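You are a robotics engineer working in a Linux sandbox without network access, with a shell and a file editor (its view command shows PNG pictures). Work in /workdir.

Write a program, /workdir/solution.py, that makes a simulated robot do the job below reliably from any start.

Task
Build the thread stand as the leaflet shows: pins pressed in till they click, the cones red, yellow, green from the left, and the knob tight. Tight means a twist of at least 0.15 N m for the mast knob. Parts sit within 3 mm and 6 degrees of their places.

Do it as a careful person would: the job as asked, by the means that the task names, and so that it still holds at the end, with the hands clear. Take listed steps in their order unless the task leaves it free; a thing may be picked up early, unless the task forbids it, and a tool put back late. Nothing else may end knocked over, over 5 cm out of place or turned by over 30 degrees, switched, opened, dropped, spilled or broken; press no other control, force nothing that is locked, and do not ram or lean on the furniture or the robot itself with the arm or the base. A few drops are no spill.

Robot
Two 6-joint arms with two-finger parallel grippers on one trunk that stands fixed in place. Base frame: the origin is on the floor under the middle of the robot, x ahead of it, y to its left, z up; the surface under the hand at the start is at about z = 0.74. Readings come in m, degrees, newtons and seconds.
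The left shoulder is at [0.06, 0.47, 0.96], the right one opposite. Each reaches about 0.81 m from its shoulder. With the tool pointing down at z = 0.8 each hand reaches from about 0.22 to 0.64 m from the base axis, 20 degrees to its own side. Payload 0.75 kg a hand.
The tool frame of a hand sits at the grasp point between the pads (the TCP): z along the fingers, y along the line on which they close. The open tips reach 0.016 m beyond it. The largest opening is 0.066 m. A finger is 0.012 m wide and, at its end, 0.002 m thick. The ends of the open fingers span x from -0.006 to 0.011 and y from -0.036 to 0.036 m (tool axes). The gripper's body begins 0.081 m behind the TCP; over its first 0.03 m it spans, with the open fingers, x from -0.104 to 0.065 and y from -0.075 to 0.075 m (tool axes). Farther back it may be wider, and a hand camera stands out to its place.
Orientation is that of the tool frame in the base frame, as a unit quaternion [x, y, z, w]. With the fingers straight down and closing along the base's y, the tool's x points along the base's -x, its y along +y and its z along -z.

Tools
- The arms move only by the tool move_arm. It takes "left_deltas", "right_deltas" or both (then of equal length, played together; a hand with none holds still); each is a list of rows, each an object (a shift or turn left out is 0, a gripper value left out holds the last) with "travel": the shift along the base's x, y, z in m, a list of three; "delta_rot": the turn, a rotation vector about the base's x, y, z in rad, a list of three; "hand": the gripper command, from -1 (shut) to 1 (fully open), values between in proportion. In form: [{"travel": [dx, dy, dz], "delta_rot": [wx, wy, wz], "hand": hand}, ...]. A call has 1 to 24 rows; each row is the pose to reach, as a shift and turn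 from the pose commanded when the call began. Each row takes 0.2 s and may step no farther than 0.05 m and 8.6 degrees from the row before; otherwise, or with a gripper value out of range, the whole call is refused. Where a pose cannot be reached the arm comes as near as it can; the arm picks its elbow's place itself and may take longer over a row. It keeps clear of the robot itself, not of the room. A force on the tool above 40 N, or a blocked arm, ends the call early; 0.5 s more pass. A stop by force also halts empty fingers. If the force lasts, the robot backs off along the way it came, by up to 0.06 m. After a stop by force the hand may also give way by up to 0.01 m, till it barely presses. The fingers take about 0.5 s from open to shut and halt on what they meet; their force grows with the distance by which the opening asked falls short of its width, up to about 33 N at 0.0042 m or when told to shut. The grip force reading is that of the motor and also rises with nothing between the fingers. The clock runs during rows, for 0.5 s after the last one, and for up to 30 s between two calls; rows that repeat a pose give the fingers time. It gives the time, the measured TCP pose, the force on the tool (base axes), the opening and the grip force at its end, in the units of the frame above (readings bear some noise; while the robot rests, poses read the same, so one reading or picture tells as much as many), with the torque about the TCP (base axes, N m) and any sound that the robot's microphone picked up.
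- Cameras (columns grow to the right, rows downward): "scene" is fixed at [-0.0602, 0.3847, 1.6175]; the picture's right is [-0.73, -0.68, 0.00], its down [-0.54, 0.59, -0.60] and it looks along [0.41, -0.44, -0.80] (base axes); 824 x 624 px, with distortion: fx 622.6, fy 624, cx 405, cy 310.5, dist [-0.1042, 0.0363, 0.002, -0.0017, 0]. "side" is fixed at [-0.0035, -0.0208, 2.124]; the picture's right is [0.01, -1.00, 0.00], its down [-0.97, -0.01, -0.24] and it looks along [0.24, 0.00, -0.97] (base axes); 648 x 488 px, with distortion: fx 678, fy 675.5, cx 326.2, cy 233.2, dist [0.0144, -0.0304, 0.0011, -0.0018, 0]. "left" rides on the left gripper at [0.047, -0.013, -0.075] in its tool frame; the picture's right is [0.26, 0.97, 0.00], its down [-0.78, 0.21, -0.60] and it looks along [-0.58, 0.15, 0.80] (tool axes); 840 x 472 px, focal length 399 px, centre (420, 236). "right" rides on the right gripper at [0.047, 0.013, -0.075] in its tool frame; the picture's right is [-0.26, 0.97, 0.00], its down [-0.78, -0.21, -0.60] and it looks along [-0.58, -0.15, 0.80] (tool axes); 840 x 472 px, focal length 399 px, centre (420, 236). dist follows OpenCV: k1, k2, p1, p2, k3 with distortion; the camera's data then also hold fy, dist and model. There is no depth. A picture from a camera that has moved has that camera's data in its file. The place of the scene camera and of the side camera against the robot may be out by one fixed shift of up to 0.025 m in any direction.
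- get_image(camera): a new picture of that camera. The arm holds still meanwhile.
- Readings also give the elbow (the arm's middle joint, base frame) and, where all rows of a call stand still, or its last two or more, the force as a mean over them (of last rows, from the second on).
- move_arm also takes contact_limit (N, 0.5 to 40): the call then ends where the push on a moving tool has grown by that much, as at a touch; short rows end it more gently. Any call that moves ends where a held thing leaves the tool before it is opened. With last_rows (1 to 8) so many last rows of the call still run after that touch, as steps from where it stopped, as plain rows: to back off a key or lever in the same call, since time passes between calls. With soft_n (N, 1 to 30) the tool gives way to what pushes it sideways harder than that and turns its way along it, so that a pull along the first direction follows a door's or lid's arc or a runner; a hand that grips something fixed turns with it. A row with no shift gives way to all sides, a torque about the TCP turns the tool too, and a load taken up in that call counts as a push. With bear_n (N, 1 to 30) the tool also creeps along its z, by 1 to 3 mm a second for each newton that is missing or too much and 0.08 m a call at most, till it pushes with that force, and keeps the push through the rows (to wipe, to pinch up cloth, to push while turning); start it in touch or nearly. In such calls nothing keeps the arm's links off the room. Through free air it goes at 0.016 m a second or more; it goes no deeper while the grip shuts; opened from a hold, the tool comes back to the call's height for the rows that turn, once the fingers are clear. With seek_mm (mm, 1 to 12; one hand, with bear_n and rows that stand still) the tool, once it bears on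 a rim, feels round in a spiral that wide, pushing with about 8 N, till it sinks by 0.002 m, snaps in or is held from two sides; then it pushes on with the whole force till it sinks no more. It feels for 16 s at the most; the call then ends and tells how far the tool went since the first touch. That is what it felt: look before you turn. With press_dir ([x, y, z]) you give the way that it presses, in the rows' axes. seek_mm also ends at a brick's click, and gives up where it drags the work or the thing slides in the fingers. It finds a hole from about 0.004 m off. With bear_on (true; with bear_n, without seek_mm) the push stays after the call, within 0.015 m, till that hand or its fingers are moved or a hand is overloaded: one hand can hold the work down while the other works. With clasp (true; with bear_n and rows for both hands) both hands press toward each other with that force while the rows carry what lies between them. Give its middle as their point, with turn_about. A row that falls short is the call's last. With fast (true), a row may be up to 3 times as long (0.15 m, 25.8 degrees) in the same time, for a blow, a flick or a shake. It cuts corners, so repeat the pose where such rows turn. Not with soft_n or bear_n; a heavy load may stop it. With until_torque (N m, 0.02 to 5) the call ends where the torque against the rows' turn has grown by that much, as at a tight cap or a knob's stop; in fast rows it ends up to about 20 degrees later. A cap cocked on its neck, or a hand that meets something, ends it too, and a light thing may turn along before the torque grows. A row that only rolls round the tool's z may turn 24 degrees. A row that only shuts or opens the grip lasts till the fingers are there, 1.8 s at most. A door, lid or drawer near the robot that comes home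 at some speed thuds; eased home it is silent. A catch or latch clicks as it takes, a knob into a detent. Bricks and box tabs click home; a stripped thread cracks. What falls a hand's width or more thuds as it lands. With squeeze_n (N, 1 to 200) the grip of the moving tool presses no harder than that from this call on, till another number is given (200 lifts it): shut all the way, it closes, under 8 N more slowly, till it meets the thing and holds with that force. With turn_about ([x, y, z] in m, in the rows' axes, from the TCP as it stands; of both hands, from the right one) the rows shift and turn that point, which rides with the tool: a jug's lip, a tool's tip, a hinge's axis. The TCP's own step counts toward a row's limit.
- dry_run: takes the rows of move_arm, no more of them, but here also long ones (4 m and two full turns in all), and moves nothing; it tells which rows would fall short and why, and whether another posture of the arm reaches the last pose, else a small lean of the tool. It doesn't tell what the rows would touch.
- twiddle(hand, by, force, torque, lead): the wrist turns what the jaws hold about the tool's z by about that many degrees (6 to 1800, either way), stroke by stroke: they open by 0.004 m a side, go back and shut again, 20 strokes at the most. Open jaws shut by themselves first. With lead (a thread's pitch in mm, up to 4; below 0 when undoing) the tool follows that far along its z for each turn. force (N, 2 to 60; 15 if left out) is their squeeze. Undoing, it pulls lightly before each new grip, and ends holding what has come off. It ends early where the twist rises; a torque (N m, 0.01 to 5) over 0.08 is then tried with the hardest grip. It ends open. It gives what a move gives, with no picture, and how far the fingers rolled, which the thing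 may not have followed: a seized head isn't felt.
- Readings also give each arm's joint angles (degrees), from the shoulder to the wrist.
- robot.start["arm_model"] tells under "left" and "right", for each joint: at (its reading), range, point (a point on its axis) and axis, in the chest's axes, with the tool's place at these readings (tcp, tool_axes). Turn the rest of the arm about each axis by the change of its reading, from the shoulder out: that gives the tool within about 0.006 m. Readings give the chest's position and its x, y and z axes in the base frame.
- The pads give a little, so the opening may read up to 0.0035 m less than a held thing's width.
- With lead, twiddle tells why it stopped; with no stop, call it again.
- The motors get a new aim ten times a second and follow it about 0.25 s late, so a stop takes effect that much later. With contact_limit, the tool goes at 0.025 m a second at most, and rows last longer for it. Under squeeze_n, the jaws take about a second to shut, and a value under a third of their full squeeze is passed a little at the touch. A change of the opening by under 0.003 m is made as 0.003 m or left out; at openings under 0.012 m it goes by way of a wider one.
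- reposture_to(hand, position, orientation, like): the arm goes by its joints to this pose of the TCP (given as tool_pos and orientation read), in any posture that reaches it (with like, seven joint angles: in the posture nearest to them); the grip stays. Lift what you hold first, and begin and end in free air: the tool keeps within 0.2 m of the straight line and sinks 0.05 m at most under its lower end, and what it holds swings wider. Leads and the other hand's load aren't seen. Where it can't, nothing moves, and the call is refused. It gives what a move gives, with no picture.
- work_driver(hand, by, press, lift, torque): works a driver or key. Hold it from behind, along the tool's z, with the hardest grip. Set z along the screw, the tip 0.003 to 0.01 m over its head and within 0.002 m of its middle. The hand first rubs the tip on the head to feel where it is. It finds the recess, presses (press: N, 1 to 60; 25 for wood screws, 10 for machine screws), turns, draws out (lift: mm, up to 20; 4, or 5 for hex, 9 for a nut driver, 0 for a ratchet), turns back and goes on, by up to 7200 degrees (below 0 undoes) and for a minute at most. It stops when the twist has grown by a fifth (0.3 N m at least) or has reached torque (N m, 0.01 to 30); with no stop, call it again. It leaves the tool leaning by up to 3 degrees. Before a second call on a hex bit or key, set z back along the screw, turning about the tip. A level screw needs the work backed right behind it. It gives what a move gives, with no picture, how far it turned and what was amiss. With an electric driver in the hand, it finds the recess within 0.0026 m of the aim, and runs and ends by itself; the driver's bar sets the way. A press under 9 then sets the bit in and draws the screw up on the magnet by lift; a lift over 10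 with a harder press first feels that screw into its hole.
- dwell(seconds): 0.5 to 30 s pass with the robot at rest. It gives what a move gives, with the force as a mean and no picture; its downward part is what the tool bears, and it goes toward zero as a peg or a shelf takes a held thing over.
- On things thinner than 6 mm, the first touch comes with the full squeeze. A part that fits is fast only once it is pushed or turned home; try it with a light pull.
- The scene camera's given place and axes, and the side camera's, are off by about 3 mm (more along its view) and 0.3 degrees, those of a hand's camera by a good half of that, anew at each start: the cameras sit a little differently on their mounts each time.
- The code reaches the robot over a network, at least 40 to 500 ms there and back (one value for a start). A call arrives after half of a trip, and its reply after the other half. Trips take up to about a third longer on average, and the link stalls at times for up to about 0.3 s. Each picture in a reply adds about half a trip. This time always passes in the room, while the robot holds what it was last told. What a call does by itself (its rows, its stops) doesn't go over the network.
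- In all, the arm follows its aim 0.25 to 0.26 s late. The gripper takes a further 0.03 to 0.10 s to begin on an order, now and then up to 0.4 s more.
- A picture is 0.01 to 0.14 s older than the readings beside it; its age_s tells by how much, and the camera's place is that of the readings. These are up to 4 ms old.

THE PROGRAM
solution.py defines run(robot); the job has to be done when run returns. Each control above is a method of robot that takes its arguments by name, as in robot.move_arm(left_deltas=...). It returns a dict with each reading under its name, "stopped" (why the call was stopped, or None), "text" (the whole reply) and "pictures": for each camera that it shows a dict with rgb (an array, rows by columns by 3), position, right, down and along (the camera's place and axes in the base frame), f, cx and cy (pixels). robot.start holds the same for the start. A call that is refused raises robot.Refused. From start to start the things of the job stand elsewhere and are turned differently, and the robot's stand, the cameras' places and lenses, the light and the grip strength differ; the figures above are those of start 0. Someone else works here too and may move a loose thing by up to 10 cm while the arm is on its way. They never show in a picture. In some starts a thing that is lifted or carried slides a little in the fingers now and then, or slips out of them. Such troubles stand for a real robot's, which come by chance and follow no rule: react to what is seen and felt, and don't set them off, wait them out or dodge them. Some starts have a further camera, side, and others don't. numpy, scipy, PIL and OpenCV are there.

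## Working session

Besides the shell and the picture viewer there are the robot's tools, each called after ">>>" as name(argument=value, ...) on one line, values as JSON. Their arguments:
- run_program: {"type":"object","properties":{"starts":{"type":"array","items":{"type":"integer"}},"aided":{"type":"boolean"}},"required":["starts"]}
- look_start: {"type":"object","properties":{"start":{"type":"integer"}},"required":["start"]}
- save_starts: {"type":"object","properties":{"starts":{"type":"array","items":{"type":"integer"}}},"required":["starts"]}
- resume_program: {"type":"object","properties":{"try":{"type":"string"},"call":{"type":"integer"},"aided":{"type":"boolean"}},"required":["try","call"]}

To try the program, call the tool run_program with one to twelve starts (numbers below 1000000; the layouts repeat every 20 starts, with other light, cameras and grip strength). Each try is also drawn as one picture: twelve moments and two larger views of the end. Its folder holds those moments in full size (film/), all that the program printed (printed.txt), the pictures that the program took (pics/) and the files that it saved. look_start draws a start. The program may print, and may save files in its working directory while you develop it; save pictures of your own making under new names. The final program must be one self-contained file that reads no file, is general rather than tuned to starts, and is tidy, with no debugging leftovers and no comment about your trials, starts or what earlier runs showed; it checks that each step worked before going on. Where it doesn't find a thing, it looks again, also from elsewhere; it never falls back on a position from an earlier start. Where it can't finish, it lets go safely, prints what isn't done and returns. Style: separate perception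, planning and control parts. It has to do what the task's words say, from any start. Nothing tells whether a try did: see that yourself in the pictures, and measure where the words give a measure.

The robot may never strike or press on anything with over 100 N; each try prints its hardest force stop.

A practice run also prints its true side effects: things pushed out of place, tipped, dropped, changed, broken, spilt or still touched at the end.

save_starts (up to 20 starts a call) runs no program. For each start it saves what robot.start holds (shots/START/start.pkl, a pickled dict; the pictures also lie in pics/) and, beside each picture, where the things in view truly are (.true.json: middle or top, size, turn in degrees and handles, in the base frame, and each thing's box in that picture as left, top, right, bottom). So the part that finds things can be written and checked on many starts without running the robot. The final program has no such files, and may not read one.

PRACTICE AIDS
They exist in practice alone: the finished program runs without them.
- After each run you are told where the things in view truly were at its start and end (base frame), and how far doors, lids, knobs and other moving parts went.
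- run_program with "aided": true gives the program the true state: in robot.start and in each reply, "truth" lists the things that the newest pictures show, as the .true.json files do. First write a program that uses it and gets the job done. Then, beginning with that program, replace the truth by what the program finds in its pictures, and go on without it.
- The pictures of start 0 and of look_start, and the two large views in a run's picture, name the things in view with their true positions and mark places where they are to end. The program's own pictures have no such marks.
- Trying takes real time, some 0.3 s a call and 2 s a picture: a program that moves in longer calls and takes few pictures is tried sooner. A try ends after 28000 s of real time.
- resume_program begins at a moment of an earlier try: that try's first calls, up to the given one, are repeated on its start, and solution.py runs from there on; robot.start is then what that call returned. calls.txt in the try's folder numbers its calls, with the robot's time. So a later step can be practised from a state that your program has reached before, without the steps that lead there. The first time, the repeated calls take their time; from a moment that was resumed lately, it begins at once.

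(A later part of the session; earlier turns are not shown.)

```bash
cd /workdir; wc -l src/*.py dev/*.py; cat src/00_head.py src/10_kit.py
```

```text
   118 src/00_head.py
   274 src/10_kit.py
   387 src/20_perception.py
   143 src/30_calibration.py
   194 src/40_planning.py
   206 src/50_control.py
   189 src/70_job.py
   201 src/80_steps.py
    70 dev/ba0.py
    23 dev/cal1.py
    29 dev/cal2.py
    38 dev/err0.py
    12 dev/exp.py
    17 dev/fine.py
     9 dev/fine2.py
    25 dev/fing0.py
    67 dev/fing1.py
    25 dev/fr0.py
    41 dev/kin0.py
    50 dev/lib.py
    19 dev/mkviews.py
    15 dev/mont.py
    16 dev/ov0.py
    21 dev/plat.py
    38 dev/play.py
    37 dev/rec.py
    10 dev/rp1.py
    16 dev/rp2.py
    12 dev/shelf.py
    18 dev/sol.py
    13 dev/stair.py
    30 dev/stiff.py
    10 dev/t1.py
    16 dev/t2.py
    15 dev/t3.py
    10 dev/t4.py
    14 dev/t5.py
    70 dev/vis0.py
  2498 total
"""Builds the thread stand: pins, holders, cones, mast, thread guide and knob.

The file runs from the bottom layer up: geometry, the kit's shapes, perception, arm
calibration, planning, control, and the job itself. Lengths are in metres. Places are in the
stand frame: origin on the board under the middle of the base plate, x toward the mast socket,
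y to the left, z up.
"""
from collections import namedtuple
from itertools import takewhile

import cv2
import numpy as np
from scipy.linalg import block_diag
from scipy.spatial.transform import Rotation

MM = 0.001
DEG = np.pi / 180
X, Y, Z = np.eye(3)
TWIST_UNITS = np.repeat([MM, DEG], 3)


class Setback(Exception):
    """A step did not work out; the message says what was seen or felt."""


class Stopped(Setback):
    """The robot ended a move early."""


# ==================================================================================================
# Geometry
# ==================================================================================================

def unit(v):
    v = np.asarray(v, float)
    return v / np.maximum(np.linalg.norm(v, axis=-1, keepdims=True), 1e-12)


def norm(v):
    return float(np.linalg.norm(v))


def skew(v):
    return np.array([[0, -v[2], v[1]], [v[2], 0, -v[0]], [-v[1], v[0], 0]])


def turn(w):
    """The rotation matrix of a rotation vector."""
    angle = norm(w)
    if angle < 1e-12:
        return np.eye(3)
    k = skew(w) / angle
    return np.eye(3) + np.sin(angle) * k + (1 - np.cos(angle)) * k @ k


def rotvec(rotation):
    return Rotation.from_matrix(rotation).as_rotvec()


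def pose(place=(0, 0, 0), rotation=None):
    t = np.eye(4)
    t[:3, 3] = place
    if rotation is not None:
        t[:3, :3] = rotation
    return t


def inverse(t):
    return pose(-t[:3, :3].T @ t[:3, 3], t[:3, :3].T)


def carry(t, points):
    return np.asarray(points) @ t[:3, :3].T + t[:3, 3]


def shifted(t, shift):
    return pose(t[:3, 3] + shift, t[:3, :3])


def swung(t, centre, w):
    """The pose t turned by the rotation vector w about a point."""
    r = turn(w)
    return pose(centre + r @ (t[:3, 3] - centre), r @ t[:3, :3])


def nudged(t, twist):
    """The pose t shifted by twist[:3] and turned about its own origin by twist[3:]."""
    return pose(t[:3, 3] + twist[:3], turn(twist[3:]) @ t[:3, :3])


def gap(to, origin):
    """The twist that nudges one pose onto another."""
    return np.r_[to[:3, 3] - origin[:3, 3], rotvec(to[:3, :3] @ origin[:3, :3].T)]


def lever(arm):
    """Maps a twist about one point to the same motion about a point that lies `arm` from it."""
    m = np.eye(6)
    m[:3, 3:] = -skew(arm)
    return m


def spread(shift, angle):
    """A twist covariance from standard deviations in millimetres and degrees."""
    return np.diag(np.r_[np.broadcast_to(shift, 3) * MM, np.broadcast_to(angle, 3) * DEG] ** 2)


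def heading(t):
    return np.arctan2(t[1, 0], t[0, 0])


def lean(t):
    """The angle between a pose's z axis and the vertical."""
    return np.arccos(np.clip(t[2, 2], -1, 1))


def wrapped(angle, period=2 * np.pi):
    return (angle + period / 2) % period - period / 2


# ==================================================================================================
# The shapes of the kit and of the grippers
# ==================================================================================================

BOARD_HEIGHT = 0.749                      # of the board's top over the floor
BOARD_MIDDLE = np.array([8.2, 0, -0.6]) * MM
BOARD_HALF = np.array([165, 400]) * MM
PLATE_HALF = np.array([64, 135]) * MM
PLATE_TOP = 15.6 * MM
HOLES = [np.array([-20 * MM, y * MM, PLATE_TOP]) for y in (85, 0, -85)]       # from the left
HOLE_RADIUS = 4.15 * MM
SOCKET = np.array([43, 0, 45.7]) * MM
SOCKET_OUTER, SOCKET_INNER = 12.45 * MM, 9 * MM                               # half widths

# One finger in the tool frame, with y counted outward from the face that grips.
FINGER_EDGES = np.array([[[-1.43, -0.05, 16.25], [-14.54, 3.58, -20]],
                         [[-1.43, -0.05, 16.25], [8.5, -0.02, 16.27]],
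                         [[8.8, 5.03, 12.3], [14.54, 16.08, -15]]]) * MM
FINGER_HULLS = [np.array([[-1.5, 0, 16.3], [8.5, 0, 16.3], [8.5, 3, 16.3], [-31, 8, -66],
                          [-31, 45, -66], [21, 29, -47], [21, 5, -47]]) * MM,
                np.array([[28, 5, -44], [32, 6, -50], [29, 24, -45], [33, 25, -51], [20, 7, -59],
                          [20, 27, -59], [0, 9, -68], [0, 30, -68], [18, 5, -42],
                          [20, 27, -44]]) * MM]
TIP = np.array([3.5, 0, 16.25]) * MM      # between the ends of the fingers
FULL_OPENING = 66 * MM


GRIPPER_BOXES = np.array([[[-104, -75, -111], [65, 75, -81]], [[-104, -45, -150], [45, 45, -111]],
                          [[-45, -45, -240], [45, 45, -150]]]) * MM

# A box, or a cylinder about its z axis, by the pose of its middle and its half sizes.
Solid = namedtuple("Solid", "pose half is_round")


def box(low, high, frame=np.eye(4)):
    low, high = np.asarray(low, float), np.asarray(high, float)
    return Solid(frame @ pose((low + high) / 2), (high - low) / 2, False)


def cylinder(radius, bottom, top):
    return Solid(pose(Z * (bottom + top) / 2), np.array([radius, radius, (top - bottom) / 2]), True)


def surface_points(solid, step):
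    """Points all over a solid's surface."""
    axes = [np.linspace(-half, half, int(np.ceil(2 * half / step)) + 1) for half in solid.half]
    if solid.is_round:
        points = np.vstack([ring(z * Z, solid.half[0], 12)[:, :3] for z in axes[2]])
    else:
        points = np.stack(np.meshgrid(*axes), -1).reshape(-1, 3)
        points = points[np.isclose(np.abs(points), solid.half).any(1)]
    return carry(solid.pose, points)


def finger_points(points, sign, opening):
    return points * [1, sign, 1] + sign * opening / 2 * Y


def gripper_points(opening):
    """Points all over a gripper, in its tool frame."""
    parts = np.linspace(0, 1, 9)[:, None, None]
    hull = FINGER_HULLS[0]
    finger = np.vstack([((1 - parts) * hull[[0, 1, 2, 2, 0]] + parts * hull[[3, 6, 4, 5, 4]]).reshape(-1, 3),
                        FINGER_HULLS[1]])
    return np.vstack([finger_points(finger, sign, opening) for sign in (1, -1)]
                     + [surface_points(box(*corners), step * MM)
                        for corners, step in zip(GRIPPER_BOXES, (16, 30, 30))])


def gripper_solids(tool, opening):
    fingers = [box([-33 * MM, -opening / 2 - 45 * MM, -81 * MM], [33 * MM, opening / 2 + 45 * MM, -15 * MM], tool),
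               box([-14 * MM, -opening / 2 - 16 * MM, -15 * MM], [15 * MM, opening / 2 + 16 * MM, TIP[2]], tool)]
    return fingers + [box(*corners, tool) for corners in GRIPPER_BOXES]


# What always stands there: the bench, the plate and its socket. The arms also keep out of the
# space behind the board, where the leaflet leans, and of that beside it.
FIXTURES = [box([-0.4, -0.9, -0.2], [0.6, 0.9, 0]),
            box([*-PLATE_HALF, 0], [*PLATE_HALF, PLATE_TOP]),
            box([SOCKET[0] - SOCKET_OUTER, -SOCKET_OUTER, 0], [SOCKET[0] + SOCKET_OUTER, SOCKET_OUTER, SOCKET[2]]),
            box([0, -0.23, 0], [0.2, 0.23, 0.34], pose([0.178, 0, -0.009], turn(Y * 25 * DEG))),
            box([-0.3, 0.425, 0], [0.4, 0.9, 0.13])]
PLATFORM = box([-0.4, -0.7, 0], [0.196, 0.7, 0.835])      # the robot's own, in its base frame


def camera_mount(side):
    """The nominal pose of a hand's camera in its tool frame; side is 1 for left, -1 for right."""
    along = unit([-0.5762, 0.1533 * side, 0.8028])
    right = unit([0.2565 * side, 0.9665, 0])
    right = unit(right - along * (right @ along))
    return pose([0.047, -0.01254 * side, -0.0751], np.c_[right, np.cross(along, right), along])


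# An edge is sampled as rows of (point, tangent, direction that leads off the surface).
def line(a, b, outward, count):
    a, b = np.asarray(a, float), np.asarray(b, float)
    along = 0.04 + 0.92 * (np.arange(count) + 0.5) / count
    return np.hstack([a + np.outer(along, b - a), np.tile(unit(b - a), (count, 1)),
                      np.tile(outward, (count, 1))])


def ring(centre, radius, count, start=0.0, end=2 * np.pi):
    angle = start + (np.arange(count) + 0.5) * (end - start) / count
    out = np.c_[np.cos(angle), np.sin(angle), np.zeros(count)]
    return np.hstack([centre + radius * out, np.cross(Z, out), out])


def rectangle(centre, half, step):
    """The four sides of a level rectangle."""
    hx, hy = np.broadcast_to(half, 2)
    return [line(centre + s * a - b, centre + s * a + b, unit(s * a), max(3, int(2 * norm(b) / step)))
            for a, b in ((hx * X, hy * Y), (hy * Y, hx * X)) for s in (1, -1)]


def facing(edge, eye):
    """The cosine between the wall under a sampled edge and the line of sight to it."""
    return (unit(eye - edge[:, :3]) * edge[:, 6:]).sum(1)


def prism_edges(foot, top, eye, step):
    """The edges in sight of a convex body between two level polygons, given counter-clockwise."""
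    walls = unit(np.cross(np.roll(foot, -1, 0) - foot, top - foot))
    edges = [np.empty((0, 9))]
    for i, wall in enumerate(walls):
        after = (i + 1) % len(foot)
        for a, b, other in ((top[i], top[after], Z), (foot[i], foot[after], -Z), (foot[i], top[i], walls[i - 1])):
            sights = np.array([wall, other]) @ unit(eye - (a + b) / 2)
            if sights.prod() < 0 or (sights.min() > 0.12 and wall @ other < 0.5):
                edges.append(line(a, b, unit(wall + other), max(2, int(norm(b - a) / step))))
    return np.vstack(edges)


def polygon(width, corners, height):
    """The corners of a regular polygon of a width across its flats, with a flat toward x."""
    return ring(height * Z, width / 2 / np.cos(np.pi / corners), corners)[:, :3]


def box_edges(solid, eye, step):
    foot, top = (carry(solid.pose, solid.half * [[1, 1, z], [-1, 1, z], [-1, -1, z], [1, -1, z]]) for z in (-1, 1))
    return prism_edges(foot, top, eye, step)


def flanks(bottom, top, eye, count):
    """The two straight outlines of a frustum, whose ends are given as (radius, height)."""
    (r0, z0), (r1, z1) = np.array([bottom, top]) * MM
    at_eye = r0 + (r1 - r0) * (eye[2] - z0) / (z1 - z0)
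    half = np.arccos(np.clip(at_eye / max(norm(eye[:2]), 1e-6), -1, 1))
    ways = [turn(Z * (np.arctan2(eye[1], eye[0]) + sign * half)) @ X for sign in (1, -1)]
    edges = np.vstack([line(r0 * way + z0 * Z, r1 * way + z1 * Z, way, count) for way in ways])
    return edges if 0.1 < half < np.pi - 0.1 else edges[:0]


def rim(radius, height, face, eye, count):
    """What is in sight of the rim of a round end that faces up (1) or down (-1)."""
    edge = ring(height * MM * Z, radius * MM, count)
    return edge if face * unit(eye - height * MM * Z)[2] > 0.15 else edge[facing(edge, eye) > 0.1]


def mouth(edge, eye):
    """The edge of a hole in a part's top, if the top is in sight."""
    return edge if unit(eye - edge[0, :3])[2] > 0.3 else edge[:0]


# ---- the parts: each has its origin in the middle of its foot, and z up as it is fitted -----------

PIN_LENGTH, PEG_LENGTH = 87 * MM, 10.3 * MM
HOLDER_HEIGHT, CONE_HEIGHT, KNOB_HEIGHT, GUIDE_HEIGHT = 30 * MM, 105 * MM, 16 * MM, 8.6 * MM
MAST_SHOULDER, MAST_STUB, MAST_LENGTH = 184.5 * MM, 192.5 * MM, 206 * MM
EYES = [np.array([-63, y, 0]) * MM for y in (85, 0, -85)]
GUIDE_BAR = box([-12 * MM, -100 * MM, 0], [12 * MM, 100 * MM, GUIDE_HEIGHT])
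GUIDE_ARMS = [box(eye + [8 * MM, -3 * MM, 0], [-12 * MM, eye[1] + 3 * MM, GUIDE_HEIGHT]) for eye in EYES]
GUIDE_RINGS = [Solid(pose(eye + GUIDE_HEIGHT / 2 * Z), np.array([8 * MM, 8 * MM, GUIDE_HEIGHT / 2]), True)
               for eye in EYES]
MAST_BOXES = [box([-7 * MM, -7 * MM, 0], [7 * MM, 7 * MM, MAST_SHOULDER]),
              box([-4.7 * MM, -4.7 * MM, MAST_SHOULDER], [4.7 * MM, 4.7 * MM, MAST_STUB])]


def pin_edges(eye):
    return [rim(3.8, 87, 1, eye, 16), flanks((6, 80), (3.8, 87), eye, 3), flanks((6, 12), (6, 80), eye, 16),
            rim(6, 10.3, -1, eye, 10), flanks((3.8, 2), (3.8, 9), eye, 3), rim(3, 0, -1, eye, 8)]


def holder_edges(eye):
    bore = polygon(12.4 * MM, 8, HOLDER_HEIGHT)
    bore = np.vstack([line(a, b, unit((a + b) * [1, 1, 0]), 2) for a, b in zip(bore, np.roll(bore, 1, 0))])
    return [prism_edges(polygon(36.3 * MM, 8, 0), polygon(29.7 * MM, 8, HOLDER_HEIGHT), eye, 3.5 * MM), mouth(bore, eye)]


def cone_edges(eye):
    return [flanks((27.9, 13), (20.3, 91), eye, 20), rim(12.8, 105, 1, eye, 20),
            mouth(ring(CONE_HEIGHT * Z, 9.7 * MM, 20), eye)]


def mast_edges(eye):
    return [box_edges(MAST_BOXES[0], eye, 4.5 * MM), box_edges(MAST_BOXES[1], eye, 2 * MM),
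            flanks((2.4, 194), (2.4, 205), eye, 8)]


def guide_edges(eye):
    top = GUIDE_HEIGHT * Z
    edges = [box_edges(GUIDE_BAR, eye, 6 * MM), mouth(np.vstack(rectangle(top, 5.05 * MM, 2.5 * MM)), eye)]
    for arm, centre in zip(GUIDE_ARMS, EYES):
        lengthwise = box_edges(arm, eye, 7 * MM)
        edges += [lengthwise[np.abs(lengthwise[:, 3]) > 0.9],
                  ring(centre + top, 8 * MM, 10, 0.6, 2 * np.pi - 0.6), mouth(ring(centre + top, 3.5 * MM, 8), eye)]
    return edges


def knob_edges(eye):
    return [rim(14.4, 16, 1, eye, 36), flanks((14.8, 0), (14.8, 16), eye, 4), rim(13.6, 0, -1, eye, 12),
            mouth(ring(KNOB_HEIGHT * Z, 2.9 * MM, 8), eye)]


# `repeat` is the turn about z after which a part looks the same (0 if it is round).
Kind = namedtuple("Kind", "name solids edges repeat")

PIN = Kind("pin", [cylinder(4 * MM, 0, PIN_LENGTH), cylinder(6 * MM, PEG_LENGTH, 83 * MM)], pin_edges, 0)
HOLDER = Kind("holder", [cylinder(19 * MM, 0, 15 * MM), cylinder(16.5 * MM, 0, HOLDER_HEIGHT)], holder_edges, np.pi / 4)
CONE = Kind("cone", [cylinder(r * MM, 0, z * MM) for r, z in ((28, 35), (25.5, 58), (23, 80), (21, 96), (13, 105))],
            cone_edges, 0)
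MAST = Kind("mast", MAST_BOXES + [cylinder(2.5 * MM, MAST_STUB, MAST_LENGTH)], mast_edges, np.pi / 2)
GUIDE = Kind("thread guide", [GUIDE_BAR] + GUIDE_ARMS + GUIDE_RINGS, guide_edges, 2 * np.pi)
KNOB = Kind("knob", [cylinder(15 * MM, 0, KNOB_HEIGHT)], knob_edges, 0)

# A way for a part to rest: its pose but for place and heading, the level cuts through it by which
# it is spotted, as (height in mm, colour, whether the colour ends there), and what it rests on.
Stance = namedtuple("Stance", "pose cuts supports")


def stances(kind, colour):
    rails = [box([-0.1, -0.03, 0], [0.1, 0.03, 10 * MM])]
    return {"pin": [Stance(pose(3.3 * MM * Z), [(90, colour, True)], [box([-0.02, -0.03, 0], [0.02, 0.03, 14 * MM])])],
            "holder": [Stance(pose(), [(29.5, colour, True)], [])],
            "cone": [Stance(pose(), [(14, colour, False), (50, colour, False), (88, colour, False),
                                     (104.5, "black", True)], [])],
            "mast": [Stance(pose([-MAST_LENGTH / 2, 0, 17 * MM], turn(Y * np.pi / 2)),
                            [(23.5, colour, True), (19, colour, True)], rails)],
            "thread guide": [Stance(pose(10 * MM * Z), [(18, colour, True)], placed(rails, pose(rotation=turn(Z * np.pi / 2))))],
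            "knob": [Stance(pose(), [(15.5, colour, True)], [])]}[kind.name]


def placed(solids, t):
    return [solid._replace(pose=t @ solid.pose) for solid in solids]


def distances(points, solids):
    """The distance from each point to the nearest solid; below zero inside it."""
    least = np.ones(len(points))
    for solid in solids:
        local = np.abs(carry(inverse(solid.pose), points))
        if solid.is_round:
            local[:, 0], local[:, 1] = np.hypot(local[:, 0], local[:, 1]), 0
        over = local - solid.half
        least = np.minimum(least, np.linalg.norm(np.maximum(over, 0), axis=1) + np.minimum(over.max(1), 0))
    return least


def blocked(eye, points, solids, swell=0.0):
    """Which points lie behind or inside a solid, as seen from a place."""
    hit = np.zeros(len(points), bool)
    for solid in solids:
        local, half = inverse(solid.pose), solid.half + swell
        start = carry(local, eye)
        run = carry(local, points) - start + 1e-12
        bounds = np.sort([(-half - start) / run, (half - start) / run], axis=0)
        if solid.is_round:
            flat = (run[:, :2] ** 2).sum(1)
            nearest = -(run[:, :2] @ start[:2]) / flat
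            chord = np.sqrt(np.maximum(nearest ** 2 - (start[:2] @ start[:2] - half[0] ** 2) / flat, 0))
            bounds[:, :, :2] = np.array([nearest - chord, nearest + chord])[..., None]
        hit |= np.maximum(bounds[0].max(1), 0) < np.minimum(bounds[1].min(1), 1)
    return hit
```

```bash
cd /workdir; cat src/20_perception.py src/30_calibration.py
```

```text
# ==================================================================================================
# Perception: pictures, and fitting shapes to their edges
# ==================================================================================================

# A set of sampled edges. Going outward over them, the named channel of the picture rises
# (sign 1), falls (-1) or just changes (0).
Trace = namedtuple("Trace", "edges channel sign")
Fit = namedtuple("Fit", "pose information found expected")

# Each colour is a list of soft limits (tone, value that rules it out, value that allows it). The
# tones are the logarithms of red over green, blue over green and brightness, less those of wood.
RED, BLUE, BRIGHT = range(3)
USUAL_WOOD = (0.1, -0.22, 5.2)
GREY = [(BLUE, 0.07, 0.17), (RED, -0.24, -0.17), (RED, 0.06, -0.01)]
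COLOURS = {"grey": GREY,
           "white": GREY + [(BRIGHT, -0.1, 0.12)],
           "dark": [(BLUE, 0.0, 0.1), (RED, -0.28, -0.2), (RED, 0.15, 0.05), (BRIGHT, -0.3, -0.55)],
           "black": [(BRIGHT, -1.0, -1.5), (RED, 0.8, 0.6), (RED, -0.45, -0.3)],
           "red": [(RED, 0.6, 0.85)],
           "green": [(RED, -0.35, -0.55), (BLUE, 0.05, -0.1)],
           "yellow": [(BLUE, -0.55, -0.8), (RED, 0.3, 0.2)],
           "orange": [(RED, 0.12, 0.22), (RED, 0.85, 0.7), (BLUE, -0.12, -0.28)]}


class View:
    """One picture and the pose of its camera, with a mask and solids that hide parts of the scene."""

    def __init__(self, picture):
        self.rgb = picture["rgb"].astype(np.float32)
        self.size = np.array(self.rgb.shape[1::-1])
        self.focal = np.array([picture["f"], picture.get("fy", picture["f"])])
        self.centre = np.array([picture["cx"], picture["cy"]]) - 0.5
        self.distortion = np.asarray(picture.get("dist", np.zeros(5)), float)
        axes = np.array([picture["right"], picture["down"], picture["along"]]).T
        self.read_pose = pose(picture["position"], Rotation.from_matrix(axes).as_matrix())
        self.pose = self.read_pose
        self.hidden = np.zeros(self.rgb.shape[:2], np.uint8)
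        self.taken = np.zeros_like(self.hidden)           # the pixels of parts that have been recognised
        self.screens, self.arm_screens = [], []
        self.is_placed = False
        self.channels = {"colour": self.rgb}

    @property
    def eye(self):
        return self.pose[:3, 3]

    def channel(self, name):
        """The picture as one quantity; the colour ratios do not depend on shading."""
        if name not in self.channels:
            r, g, b = cv2.split(cv2.GaussianBlur(self.rgb, (0, 0), 0.7) + 10)
            self.channels["light"] = 60 * np.log((r + g + b) / 3 + 10)
            self.channels["blue"] = 400 * np.clip((b - r) / (b + r), -0.2, 0.12)
        return self.channels[name]

    def likeness(self, colour):
        """How much each pixel is of a colour, from 0 to 1, judged against the board's wood."""
        if "tones" not in self.channels:
            r, g, b = cv2.split(np.log(cv2.GaussianBlur(self.rgb, (0, 0), 0.8) + 8))
            tones = np.dstack([r - g, b - g, (r + g + b) / 3])
            board = surface_points(box([-0.15, -0.39, MM], [0.16, 0.39, MM]), 10 * MM)
            board = board[(np.abs(board[:, :2]) > PLATE_HALF).any(1)]
            pixels = np.rint(self.project(board[self.sees(board)])).astype(int)
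            wood = np.median(tones[pixels[:, 1], pixels[:, 0]], axis=0) if len(pixels) > 20 else USUAL_WOOD
            self.channels["tones"] = tones - np.float32(wood)
        tones = self.channels["tones"]
        return np.prod([np.clip((tones[..., tone] - no) / (yes - no), 0, 1) for tone, no, yes in COLOURS[colour]], 0)

    def project(self, points):
        local = (np.asarray(points) - self.eye) @ self.pose[:3, :3]
        flat = local[..., :2] / np.maximum(local[..., 2:], 2 * MM)
        if self.distortion.any():
            k1, k2, p1, p2, k3 = self.distortion
            x, y = flat[..., 0], flat[..., 1]
            rr = np.minimum(x * x + y * y, 1.2)
            gain = 1 + rr * (k1 + rr * (k2 + rr * k3))
            flat = np.stack([x * gain + 2 * p1 * x * y + p2 * (rr + 2 * x * x),
                             y * gain + 2 * p2 * x * y + p1 * (rr + 2 * y * y)], -1)
        return flat * self.focal + self.centre

    def rays(self, pixels):
        flat = (np.asarray(pixels, float).reshape(-1, 1, 2) - self.centre) / self.focal
        flat = cv2.undistortPoints(flat, np.eye(3), self.distortion)[:, 0]
        return unit(np.c_[flat, np.ones(len(flat))] @ self.pose[:3, :3].T)

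    def on_level(self, pixels, height):
        """Where the rays through some pixels meet a level plane."""
        rays = self.rays(pixels)
        return self.eye + rays * ((height - self.eye[2]) / np.minimum(rays[:, 2:], -1e-3))

    def shows(self, pixels):
        """Which pixels lie inside the picture and are not masked."""
        inside = ((pixels > 2) & (pixels < self.size - 3)).all(-1)
        at = np.clip(np.rint(pixels), 0, self.size - 1).astype(int)
        return inside & (self.hidden[at[..., 1], at[..., 0]] == 0)

    def sees(self, points):
        """Which points are in the picture and in plain sight."""
        ahead = (points - self.eye) @ self.pose[:3, 2] > 10 * MM
        return ahead & self.shows(self.project(points)) & ~blocked(self.eye, points, self.screens)

    def sample(self, image, pixels):
        at = np.asarray(pixels, np.float32)
        return cv2.remap(image, at[..., 0], at[..., 1], cv2.INTER_LINEAR,
                         borderMode=cv2.BORDER_REPLICATE)

    def mask(self, mask, points, margin):
        """Marks in a mask the convex body spanned by some points."""
        ahead = points[(points - self.eye) @ self.pose[:3, 2] > 4 * MM]
        if len(ahead) >= 3:
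            hull = cv2.convexHull(np.clip(self.project(ahead), -9000, 9000).astype(np.int32))
            cv2.fillConvexPoly(mask, hull, 1)
            cv2.polylines(mask, [hull], True, 1, 2 * margin)

    def normals(self, edges, t):
        """The pixels of sampled edges at the pose t, and their outward normals in the picture."""
        at = self.project(carry(t, edges[:, :3]))
        along = unit(self.project(carry(t, edges[:, :3] + 1e-4 * edges[:, 3:6])) - at)
        outward = self.project(carry(t, edges[:, :3] + 1e-4 * edges[:, 6:])) - at
        normal = along[:, ::-1] * [1, -1]
        return at, normal * np.where((normal * outward).sum(1) < 0, -1, 1)[:, None]


def match_edges(view, trace, t, reach):
    """Looks across each sampled edge for the step in the picture that belongs to it.

    Returns the model points, pixels and normals of the matches, and how many were in sight.
    """
    edges = trace.edges[view.sees(carry(t, trace.edges[:, :3]))]
    if not len(edges):
        return np.empty((0, 3)), np.empty((0, 2)), np.empty((0, 2)), 0
    at, normal = view.normals(edges, t)
    offsets = np.arange(-reach - 1.5, reach + 1.6, 0.5)
    across = at[:, None] + offsets[:, None] * normal[:, None]
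    along = (normal[:, ::-1] * [1, -1])[:, None]
    profile = sum(view.sample(view.channel(trace.channel), across + s * along) for s in (-1, 0, 1)) / 3
    step, offsets = profile[:, 4:] - profile[:, :-4], offsets[2:-2]
    if step.ndim == 3:
        step = np.linalg.norm(step, axis=2) / 1.7
    else:
        step = step * trace.sign if trace.sign else np.abs(step)
    before, here, after = step[:, :-2], step[:, 1:-1], step[:, 2:]
    score = np.where((here >= before) & (here >= after) & (here > 5), here, 0)
    best = np.argmax(score * np.exp(-0.5 * (offsets[1:-1] / reach) ** 2), axis=1)
    pick = np.arange(len(at)), best
    bend = np.minimum(before[pick] - 2 * here[pick] + after[pick], -1e-6)
    pixels = at + normal * (offsets[best + 1] + 0.25 * (before[pick] - after[pick]) / bend)[:, None]
    good = (score[pick] > 0) & view.shows(pixels)
    return edges[good, :3], pixels[good], normal[good], len(edges)


def fit_shape(views, shape, guess, covariance, reaches, start=None):
    """Fits the pose of a rigid shape to one or more views, with a prior about `guess`.

    shape(eye) lists the traces seen from a point in the shape's own frame. The edges are
    looked for within each of the `reaches` (pixels) in turn.
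    """
    t = guess if start is None else start
    prior = np.linalg.inv(covariance)
    for reach in reaches:
        matches = [(view, match_edges(view, trace, t, reach)) for view in views
                   for trace in shape(carry(inverse(t), view.eye))]
        scale = max(reach / 3, 0.8)
        for _ in range(4):
            misses, slopes = [np.empty(0)], [np.empty((0, 6))]
            for view, (points, pixels, normals, _) in matches:
                points = carry(t, points)
                at = view.project(points)
                slope = np.stack([((view.project(points + 1e-5 * axis) - at) * normals).sum(1) / 1e-5
                                  for axis in (X, Y, Z)], 1)
                misses.append(((at - pixels) * normals).sum(1))
                slopes.append(np.hstack([slope, np.cross(points - t[:3, 3], slope)]))
            miss, slope = np.concatenate(misses), np.vstack(slopes)
            weight = 1 / (1 + (miss / scale) ** 2) ** 2 / scale ** 2
            information = slope.T @ (slope * weight[:, None])
            t = nudged(t, -np.linalg.solve(information + prior,
                                           slope.T @ (weight * miss) + prior @ gap(t, guess)))
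    return Fit(t, information, int((np.abs(miss) < 1.2).sum()), sum(m[3] for _, m in matches))


def best_shift(view, traces, poses, span, stride=2):
    """Slides a shape's outline over the picture, at each of some poses, to where it fits best.

    Returns the best of the poses, the shift in pixels and the mean edge strength there.
    """
    gradients = {}
    for name in {trace.channel for trace in traces}:
        smooth = cv2.GaussianBlur(view.channel(name), (0, 0), stride)
        gradient = np.stack([cv2.Sobel(smooth, cv2.CV_32F, 1, 0), cv2.Sobel(smooth, cv2.CV_32F, 0, 1)], -1)
        gradient *= ((view.hidden == 0) / (np.linalg.norm(gradient, axis=2) + 20))[..., None]
        gradients[name] = np.pad(gradient, ((1, 1), (1, 1), (0, 0)))
    steps = np.arange(-span, span + 1, stride)
    shifts = np.stack(np.meshgrid(steps, steps), -1).reshape(-1, 2)
    results = []
    for t in poses:
        score, count = np.zeros(len(shifts)), 1
        for trace in traces:
            at, normal = view.normals(trace.edges, t)
            near = ((at > -span) & (at < view.size + span)).all(1)
            cell = np.clip(np.rint(at[near]).astype(int) + shifts[:, None] + 1, 0, view.size + 1)
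            rise = (gradients[trace.channel][cell[..., 1], cell[..., 0]] * normal[near]).sum(2)
            score += (rise * trace.sign if trace.sign else np.abs(rise)).sum(1)
            count += view.shows(at).sum()
        results.append((score.max(), t, shifts[score.argmax()], count))
    score, t, shift, count = max(results, key=lambda result: result[0])
    return t, shift, score / count


# ---- the fingers, and the landmarks that place a camera -------------------------------------------

def finger_shape(opening, channel):
    edges = [line(*finger_points(edge, sign, opening), outward, count) for sign in (1, -1)
             for edge, outward, count in zip(FINGER_EDGES, (-sign * Y, -sign * Y, Z), (16, 6, 14))]
    return lambda eye: [Trace(np.vstack(edges), channel, int(channel == "light"))]


def find_mount(view, side, opening):
    """The true pose of a hand's camera in the tool frame, from the fingers in its picture."""
    view.pose = camera_mount(side)
    to_tool = lever(-view.eye)
    covariance = to_tool @ spread(1.2, 0.17) @ to_tool.T
    traces = finger_shape(opening, "light")(view.eye)
    _, shift, _ = best_shift(view, traces, [pose()], 24)
    sideways = view.pose[:3, :2] @ (shift / view.focal) * norm(TIP - view.eye)
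    rough = fit_shape([view], finger_shape(opening, "light"), pose(), covariance, (8, 5, 3), pose(sideways))
    fit = fit_shape([view], finger_shape(opening, "colour"), pose(), covariance, (2, 2), rough.pose)
    if fit.found < 0.6 * fit.expected:
        return Fit(view.pose, np.linalg.inv(spread(1.2, 0.17)), 0, fit.expected)
    return fit._replace(pose=inverse(fit.pose) @ view.pose,
                        information=to_tool.T @ (fit.information / 4 + np.linalg.inv(covariance)) @ to_tool)


def hide_fingers(view, tool, opening, margin=7):
    for sign in (1, -1):
        for hull in FINGER_HULLS:
            view.mask(view.hidden, carry(tool, finger_points(hull, sign, opening)), margin)


def find_plate(view):
    """Roughly where the stand seems to be in a picture: a blue rectangle with wood around it."""
    cell = 4 * MM
    x, y = np.meshgrid(np.arange(-0.35, 0.35, cell), np.arange(-0.45, 0.45, cell))
    ground = np.stack([x, y, np.full_like(x, PLATE_TOP)], -1)
    pixels = view.project(ground)
    seen = view.shows(pixels)
    blue = view.sample(view.channel("blue"), pixels)
    if seen.mean() < 0.1:
        return None
    blue = np.float32(np.tanh((blue - np.mean(np.percentile(blue[seen], [10, 90]))) / 15) * seen)
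    around = np.stack(np.meshgrid(*[np.arange(-48, 49) * cell] * 2), -1)
    results = []
    for yaw in np.radians(np.arange(-24, 25, 4)):
        beyond = (np.abs(around @ turn(Z * yaw)[:2, :2]) - PLATE_HALF).max(-1)
        inside, border = beyond < 0, (beyond > 8 * MM) & (beyond < 40 * MM)
        score = cv2.filter2D(blue, -1, np.float32(inside / inside.sum() - border / border.sum()),
                             borderType=cv2.BORDER_CONSTANT)
        results.append((score.max(), ground.reshape(-1, 3)[score.argmax()], yaw))
    score, place, yaw = max(results, key=lambda result: result[0])
    return pose(place - PLATE_TOP * Z, turn(Z * yaw)) if score > 0.7 else None


def board_rim(eye):
    rim = np.vstack(rectangle(BOARD_MIDDLE, BOARD_HALF, 14 * MM))
    behind_leaflet = (rim[:, 6] > 0.5) & (np.abs(rim[:, 1]) < 0.24)
    return rim[(facing(rim, eye) < 0) & ~behind_leaflet]


def rough_landmarks(eye, near_level=None):
    """The outlines of the blue plate on the wooden board, and of the board on the table.

    The plate's colour may end at the top or at the foot of a wall that faces the camera, so those
    edges are taken at `near_level`, or left out.
    """
    plate = np.vstack(rectangle(PLATE_TOP * Z, PLATE_HALF, 8 * MM))
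    near = facing(plate, eye) > 0.05
    if near_level is None:
        plate = plate[~near]
    else:
        plate[near, 2] = near_level
    holes = np.vstack([ring(hole, HOLE_RADIUS, 8) for hole in HOLES])
    return [Trace(plate, "blue", -1), Trace(np.vstack([board_rim(eye), holes]), "blue", 1)]


def fine_landmarks(eye):
    """The sharp edges of the plate, its holes and its socket, and the rim of the board."""
    plate = np.vstack(rectangle(PLATE_TOP * Z, PLATE_HALF, 7 * MM))
    side = facing(plate, eye)
    edges = [plate[(side < 0) | (side > 0.12)], board_rim(eye)]
    edges += [ring(hole, HOLE_RADIUS, 10) for hole in HOLES]
    edges += rectangle(SOCKET, SOCKET_OUTER, 5 * MM) + rectangle(SOCKET, SOCKET_INNER, 5 * MM)
    return [Trace(np.vstack(edges), "colour", 0)]


def find_camera(view, covariance):
    """Fits a camera's pose to the landmarks, given the covariance of its present pose.

    The fit's information matrix is that of a twist of the camera.
    """
    predicted = view.pose
    to_origin = lever(-view.eye)
    prior = to_origin @ covariance @ to_origin.T
    sigma = np.sqrt(np.diag(covariance))
    doubt = view.focal[0] * (sigma[3:].max() + sigma[:3].max() / max(view.eye[2], 0.1))
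    seen = find_plate(view) if doubt > 12 else None
    fits = []
    for reaches, level in (((), None), ((12, 8, 5), None), ((24, 16, 10, 5), PLATE_TOP), ((24, 16, 10, 5), 0.0)):
        rough = pose() if seen is None else seen
        if reaches:
            rough = fit_shape([view], lambda eye: rough_landmarks(eye, level), pose(), prior, reaches, rough).pose
        fits.append(fit_shape([view], fine_landmarks, pose(), prior, (6, 4, 2.5, 2), rough))
        if fits[-1].found > 0.9 * fits[-1].expected:
            break
    best = max(fits, key=lambda fit: fit.found)
    # A much weaker prior leaves the picture's own word, which is what the calibration needs.
    fit = fit_shape([view], fine_landmarks, best.pose, 100 * prior, (2,))
    return fit._replace(pose=inverse(fit.pose) @ predicted,
                        information=to_origin.T @ fit.information @ to_origin)


# ---- the parts ------------------------------------------------------------------------------------

def part_shape(kind):
    def shape(eye):
        edges = np.vstack(kind.edges(eye))
        hidden = blocked(eye, edges[:, :3], kind.solids, -2.6 * MM if kind.solids[0].is_round else -0.4 * MM)
        return [Trace(edges[~hidden], "colour", 0)]
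    return shape


def fit_part(views, kind, guess, covariance, reaches=(9, 6, 4, 2.5, 2)):
    """Fits a part's pose near a guess; the turn of a round part about its axis is left alone."""
    if not kind.repeat:
        free = np.eye(6)
        free[3:, 3:] -= 0.999 * np.outer(guess[:3, 2], guess[:3, 2])
        covariance = free @ covariance @ free
    return fit_shape(views, part_shape(kind), guess, covariance, reaches)


def spot(views, kind, stance, count):
    """The likeliest places for a part to rest, by the colours on level cuts through it."""
    cell = 2 * MM
    x, y = np.meshgrid(np.arange(-0.19, 0.23, cell), np.arange(-0.44, 0.44, cell))
    solids = placed(kind.solids, stance.pose)
    steps = int(np.linalg.norm(np.vstack([surface_points(s, 0.05) for s in solids])[:, :2], axis=1).max() / cell) + 8
    around = np.stack(np.meshgrid(*[np.arange(-steps, steps + 1) * cell] * 2, [0.0]), -1).reshape(-1, 3)
    oblong = kind is GUIDE or 0.1 < lean(stance.pose) < 3
    yaws = np.radians(np.arange(0, 360 if oblong else 1, 5))
    scores = np.zeros((len(yaws), *x.shape), np.float32)
    for height, colour, bordered in stance.cuts:
        level = np.stack([x, y, np.full_like(x, height * MM)], -1)
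        total, weight = np.zeros(x.shape, np.float32), np.full(x.shape, 0.2, np.float32)
        for view in views:
            pixels = view.project(level)
            seen = view.shows(pixels) & (view.sample(view.taken, pixels) == 0)
            seen = seen * np.minimum(0.3 / np.linalg.norm(level - view.eye, axis=2), 1.2) ** 3
            total += view.sample(view.likeness(colour), pixels) * seen
            weight += seen
        cut = [s for s in solids if distances(s.pose[None, :3, 3] * [1, 1, 0] + height * MM * Z, [s])[0] < 0]
        for score, yaw in zip(scores, yaws):
            beyond = distances(around @ turn(Z * yaw) + height * MM * Z, cut).reshape(2 * steps + 1, -1)
            inside, border = beyond < 0, (beyond > 4 * MM) & (beyond < 14 * MM)
            score += cv2.filter2D(total / weight, -1, np.float32(inside / inside.sum() - bordered * border / border.sum()),
                                  borderType=cv2.BORDER_CONSTANT) / len(stance.cuts)
    on_board = (np.abs(np.dstack([x, y]) - BOARD_MIDDLE[:2]) < BOARD_HALF).all(2)
    best, turns = scores.max(0) * on_board, yaws[scores.argmax(0)]
    places = []
    while len(places) < count and best.max() > 0.2:
        at = np.unravel_index(best.argmax(), best.shape)
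        places.append(pose([x[at], y[at], 0], turn(Z * turns[at])))
        best[np.hypot(x - x[at], y - y[at]) < 12 * MM] = 0
    return places


def match(fit):
    """How well a fit is borne out: the share of its edges that were found, less for few edges."""
    return fit.found / (fit.expected + 12)


def fit_resting(views, kind, guess, shift=5):
    """Fits a part that rests on something level, trying the turns that its colours cannot tell."""
    guesses = [guess]
    if kind is HOLDER:
        guesses = [guess @ pose(rotation=turn(Z * angle)) for angle in np.radians([0, 15, 30])]
    elif kind is MAST and lean(guess) > 1:
        guesses.append(swung(guess, carry(guess, MAST_LENGTH / 2 * Z), Z * np.pi))
    return max((fit_part(views, kind, t, spread([shift, shift, 0.4], [0.3, 0.3, 6])) for t in guesses), key=match)


# ==================================================================================================
# Arm model and calibration
# ==================================================================================================

JOINTS = [0, 1, 3, 4, 5, 6]               # the robot lists a seventh joint that does not move
SIDES = {"left": 1, "right": -1}


class Chain:
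    """The kinematics of one arm in the robot's base frame; at zero angles it points straight up."""

    def __init__(self, start, name):
        model = start["arm_model"][name]
        chest = np.array(start["chest position"])
        self.points = np.array(model["point"])[JOINTS] + chest
        self.axes = unit(np.array(model["axis"])[JOINTS])
        self.tool = pose(model["tcp"] + chest,
                         Rotation.from_matrix(np.transpose(model["tool_axes"])).as_matrix())
        tool, axes, points = self.frames(-np.radians(model["at"])[JOINTS])
        points[:, 1], points[3:, 0] = points[0, 1], points[2, 0]          # takes out the rounding
        self.axes, self.points = np.round(axes), points
        self.tool = pose([*points[5, :2], tool[2, 3]], np.round(tool[:3, :3]))

    def frames(self, q):
        """The tool's pose, and each joint's axis and a point on it."""
        rotation, shift = np.eye(3), np.zeros(3)
        axes, points = np.empty((6, 3)), np.empty((6, 3))
        for i in range(6):
            axes[i], points[i] = rotation @ self.axes[i], rotation @ self.points[i] + shift
            rotation = rotation @ turn(self.axes[i] * q[i])
            shift = points[i] - rotation @ self.points[i]
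        return pose(shift, rotation) @ self.tool, axes, points

    def forward(self, q):
        return self.frames(q)[0]

    def slope(self, q, point=(0, 0, 0)):
        """The twist of a point on the tool for a unit turn of each joint, in columns."""
        tool, axes, points = self.frames(q)
        return np.hstack([np.cross(axes, carry(tool, point) - points), axes]).T

    def solve(self, target):
        """The joint angles for a tool pose, with the elbow up and the wrist bent down, or None."""
        shoulder, elbow, wrist = self.points[[1, 2, 4]]
        moved = target @ inverse(self.tool)
        reach = carry(moved, wrist) - shoulder
        upper, fore = norm(elbow - shoulder), norm(wrist - elbow)
        cosine = (reach @ reach - upper ** 2 - fore ** 2) / (2 * upper * fore)
        if abs(cosine) >= 1:
            return None
        bend, crook = np.arccos(cosine), np.arctan2(*(elbow - shoulder)[[0, 2]])
        bearing = np.arctan2(reach[1], reach[0])
        pitch = np.arctan2(norm(reach[:2]), reach[2]) - np.arctan2(fore * np.sin(bend), upper + fore * cosine)
        r = turn(-Y * (pitch + bend)) @ turn(-Z * bearing) @ moved[:3, :3]
        q = [bearing, pitch - crook, bend + crook, np.arctan2(r[1, 2], r[0, 2]),
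             np.arccos(np.clip(r[2, 2], -1, 1)), np.arctan2(r[2, 1], -r[2, 0])]
        return q * np.sign(self.axes.sum(1))

    def weight_torques(self, q):
        """Roughly the torque of the arm's own weight about each joint, in N m."""
        tool, axes, points = self.frames(q)
        masses = [(8, 1, (points[1] + points[2]) / 2), (6, 2, (points[2] + points[4]) / 2),
                  (9, 5, carry(tool, [-0.015, 0, -0.11]))]
        return sum(np.cross(at - points, -weight * Z) * (np.arange(6) <= joint)[:, None] * axes
                   for weight, joint, at in masses).sum(1)


Sighting = namedtuple("Sighting", "name q torques read seen information")


class Calibration:
    """Learns from the hand cameras how the arms' readings relate to true poses in the stand frame.

    The unknowns are a twist of the stand and, for each arm, its joints' offsets, their give under
    the arm's weight, a twist of its foot and one of its camera's mount.
    """

    ARM_SPREAD = np.r_[np.full(6, 2.5 * DEG), np.full(6, 0.1 * DEG), np.full(3, 2 * MM), np.full(3, 0.1 * DEG)]
    SLOP = spread(0.3, 0.06)              # what the model leaves unexplained at any one pose

    def __init__(self, chains, mounts, stand):
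        self.chains, self.first_mounts, self.first_stand = chains, mounts, stand
        self.slots = {name: slice(6 + 24 * i, 30 + 24 * i) for i, name in enumerate(SIDES)}
        self.prior = block_diag(np.linalg.inv(spread([20, 20, 2], [0.1, 0.1, 2])),
                                *[block_diag(np.diag(self.ARM_SPREAD ** -2), mounts[name].information)
                                  for name in SIDES])
        self.state = np.zeros(len(self.prior))
        self.covariance = np.linalg.inv(self.prior)
        self.sightings = []

    def frame(self, name):
        """Takes an arm's own coordinates to the stand frame."""
        foot = self.chains[name].points[0]
        twist = self.state[self.slots[name]][12:18]
        return inverse(nudged(self.first_stand, self.state[:6])) @ shifted(swung(pose(), foot, twist[3:]), twist[:3])

    def mount(self, name):
        """The pose of a hand's camera in its tool frame."""
        return nudged(self.first_mounts[name].pose, self.state[self.slots[name]][18:])

    def bend(self, name, torques):
        """How far the true joint angles lie from the read ones."""
        arm = self.state[self.slots[name]]
        return arm[:6] + arm[6:12] * torques

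    def predict(self, name, q, read, torques):
        """The true pose of a hand's camera from the tool's read pose, and its slope by the unknowns."""
        chain, frame = self.chains[name], self.frame(name)
        tool, axes, points = chain.frames(q + self.bend(name, torques))
        tool = frame @ tool @ inverse(chain.forward(q)) @ read
        camera = tool @ self.mount(name)
        axes, points = axes @ frame[:3, :3].T, carry(frame, points)
        joints = np.hstack([np.cross(axes, camera[:3, 3] - points), axes]).T
        slope = np.zeros((6, len(self.state)))
        slope[:, :6] = -lever(camera[:3, 3])
        slope[:, self.slots[name]] = np.hstack([joints, joints * torques, lever(camera[:3, 3] - points[0]),
                                                np.kron(np.eye(2), tool[:3, :3])])
        return camera, slope

    def camera(self, name, q, view=None):
        """The expected pose of a hand's camera, at a posture or for a picture, and its covariance."""
        chain = self.chains[name]
        read = chain.forward(q) if view is None else view.read_pose @ inverse(camera_mount(SIDES[name]))
        camera, slope = self.predict(name, q, read, chain.weight_torques(q))
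        return camera, slope @ self.covariance @ slope.T + self.SLOP

    def add(self, name, q, view, fit):
        """Takes in a measured camera pose and solves anew for all the unknowns."""
        information = np.linalg.inv(np.linalg.inv(fit.information + 1e-3 * np.eye(6)) + self.SLOP)
        self.sightings.append(Sighting(name, q, self.chains[name].weight_torques(q),
                                       view.read_pose @ inverse(camera_mount(SIDES[name])), fit.pose, information))
        for _ in range(3 if len(self.sightings) < 16 else 1):
            normal, pull = self.prior, -self.prior @ self.state
            for s in self.sightings:
                camera, slope = self.predict(s.name, s.q, s.read, s.torques)
                miss = gap(s.seen, camera)
                trust = 1 if s is self.sightings[-1] else 1 / (1 + miss @ s.information @ miss / 40)
                normal = normal + trust * slope.T @ s.information @ slope
                pull = pull + trust * slope.T @ s.information @ miss
            self.covariance = np.linalg.inv(normal)
            self.state = self.state + self.covariance @ pull
```

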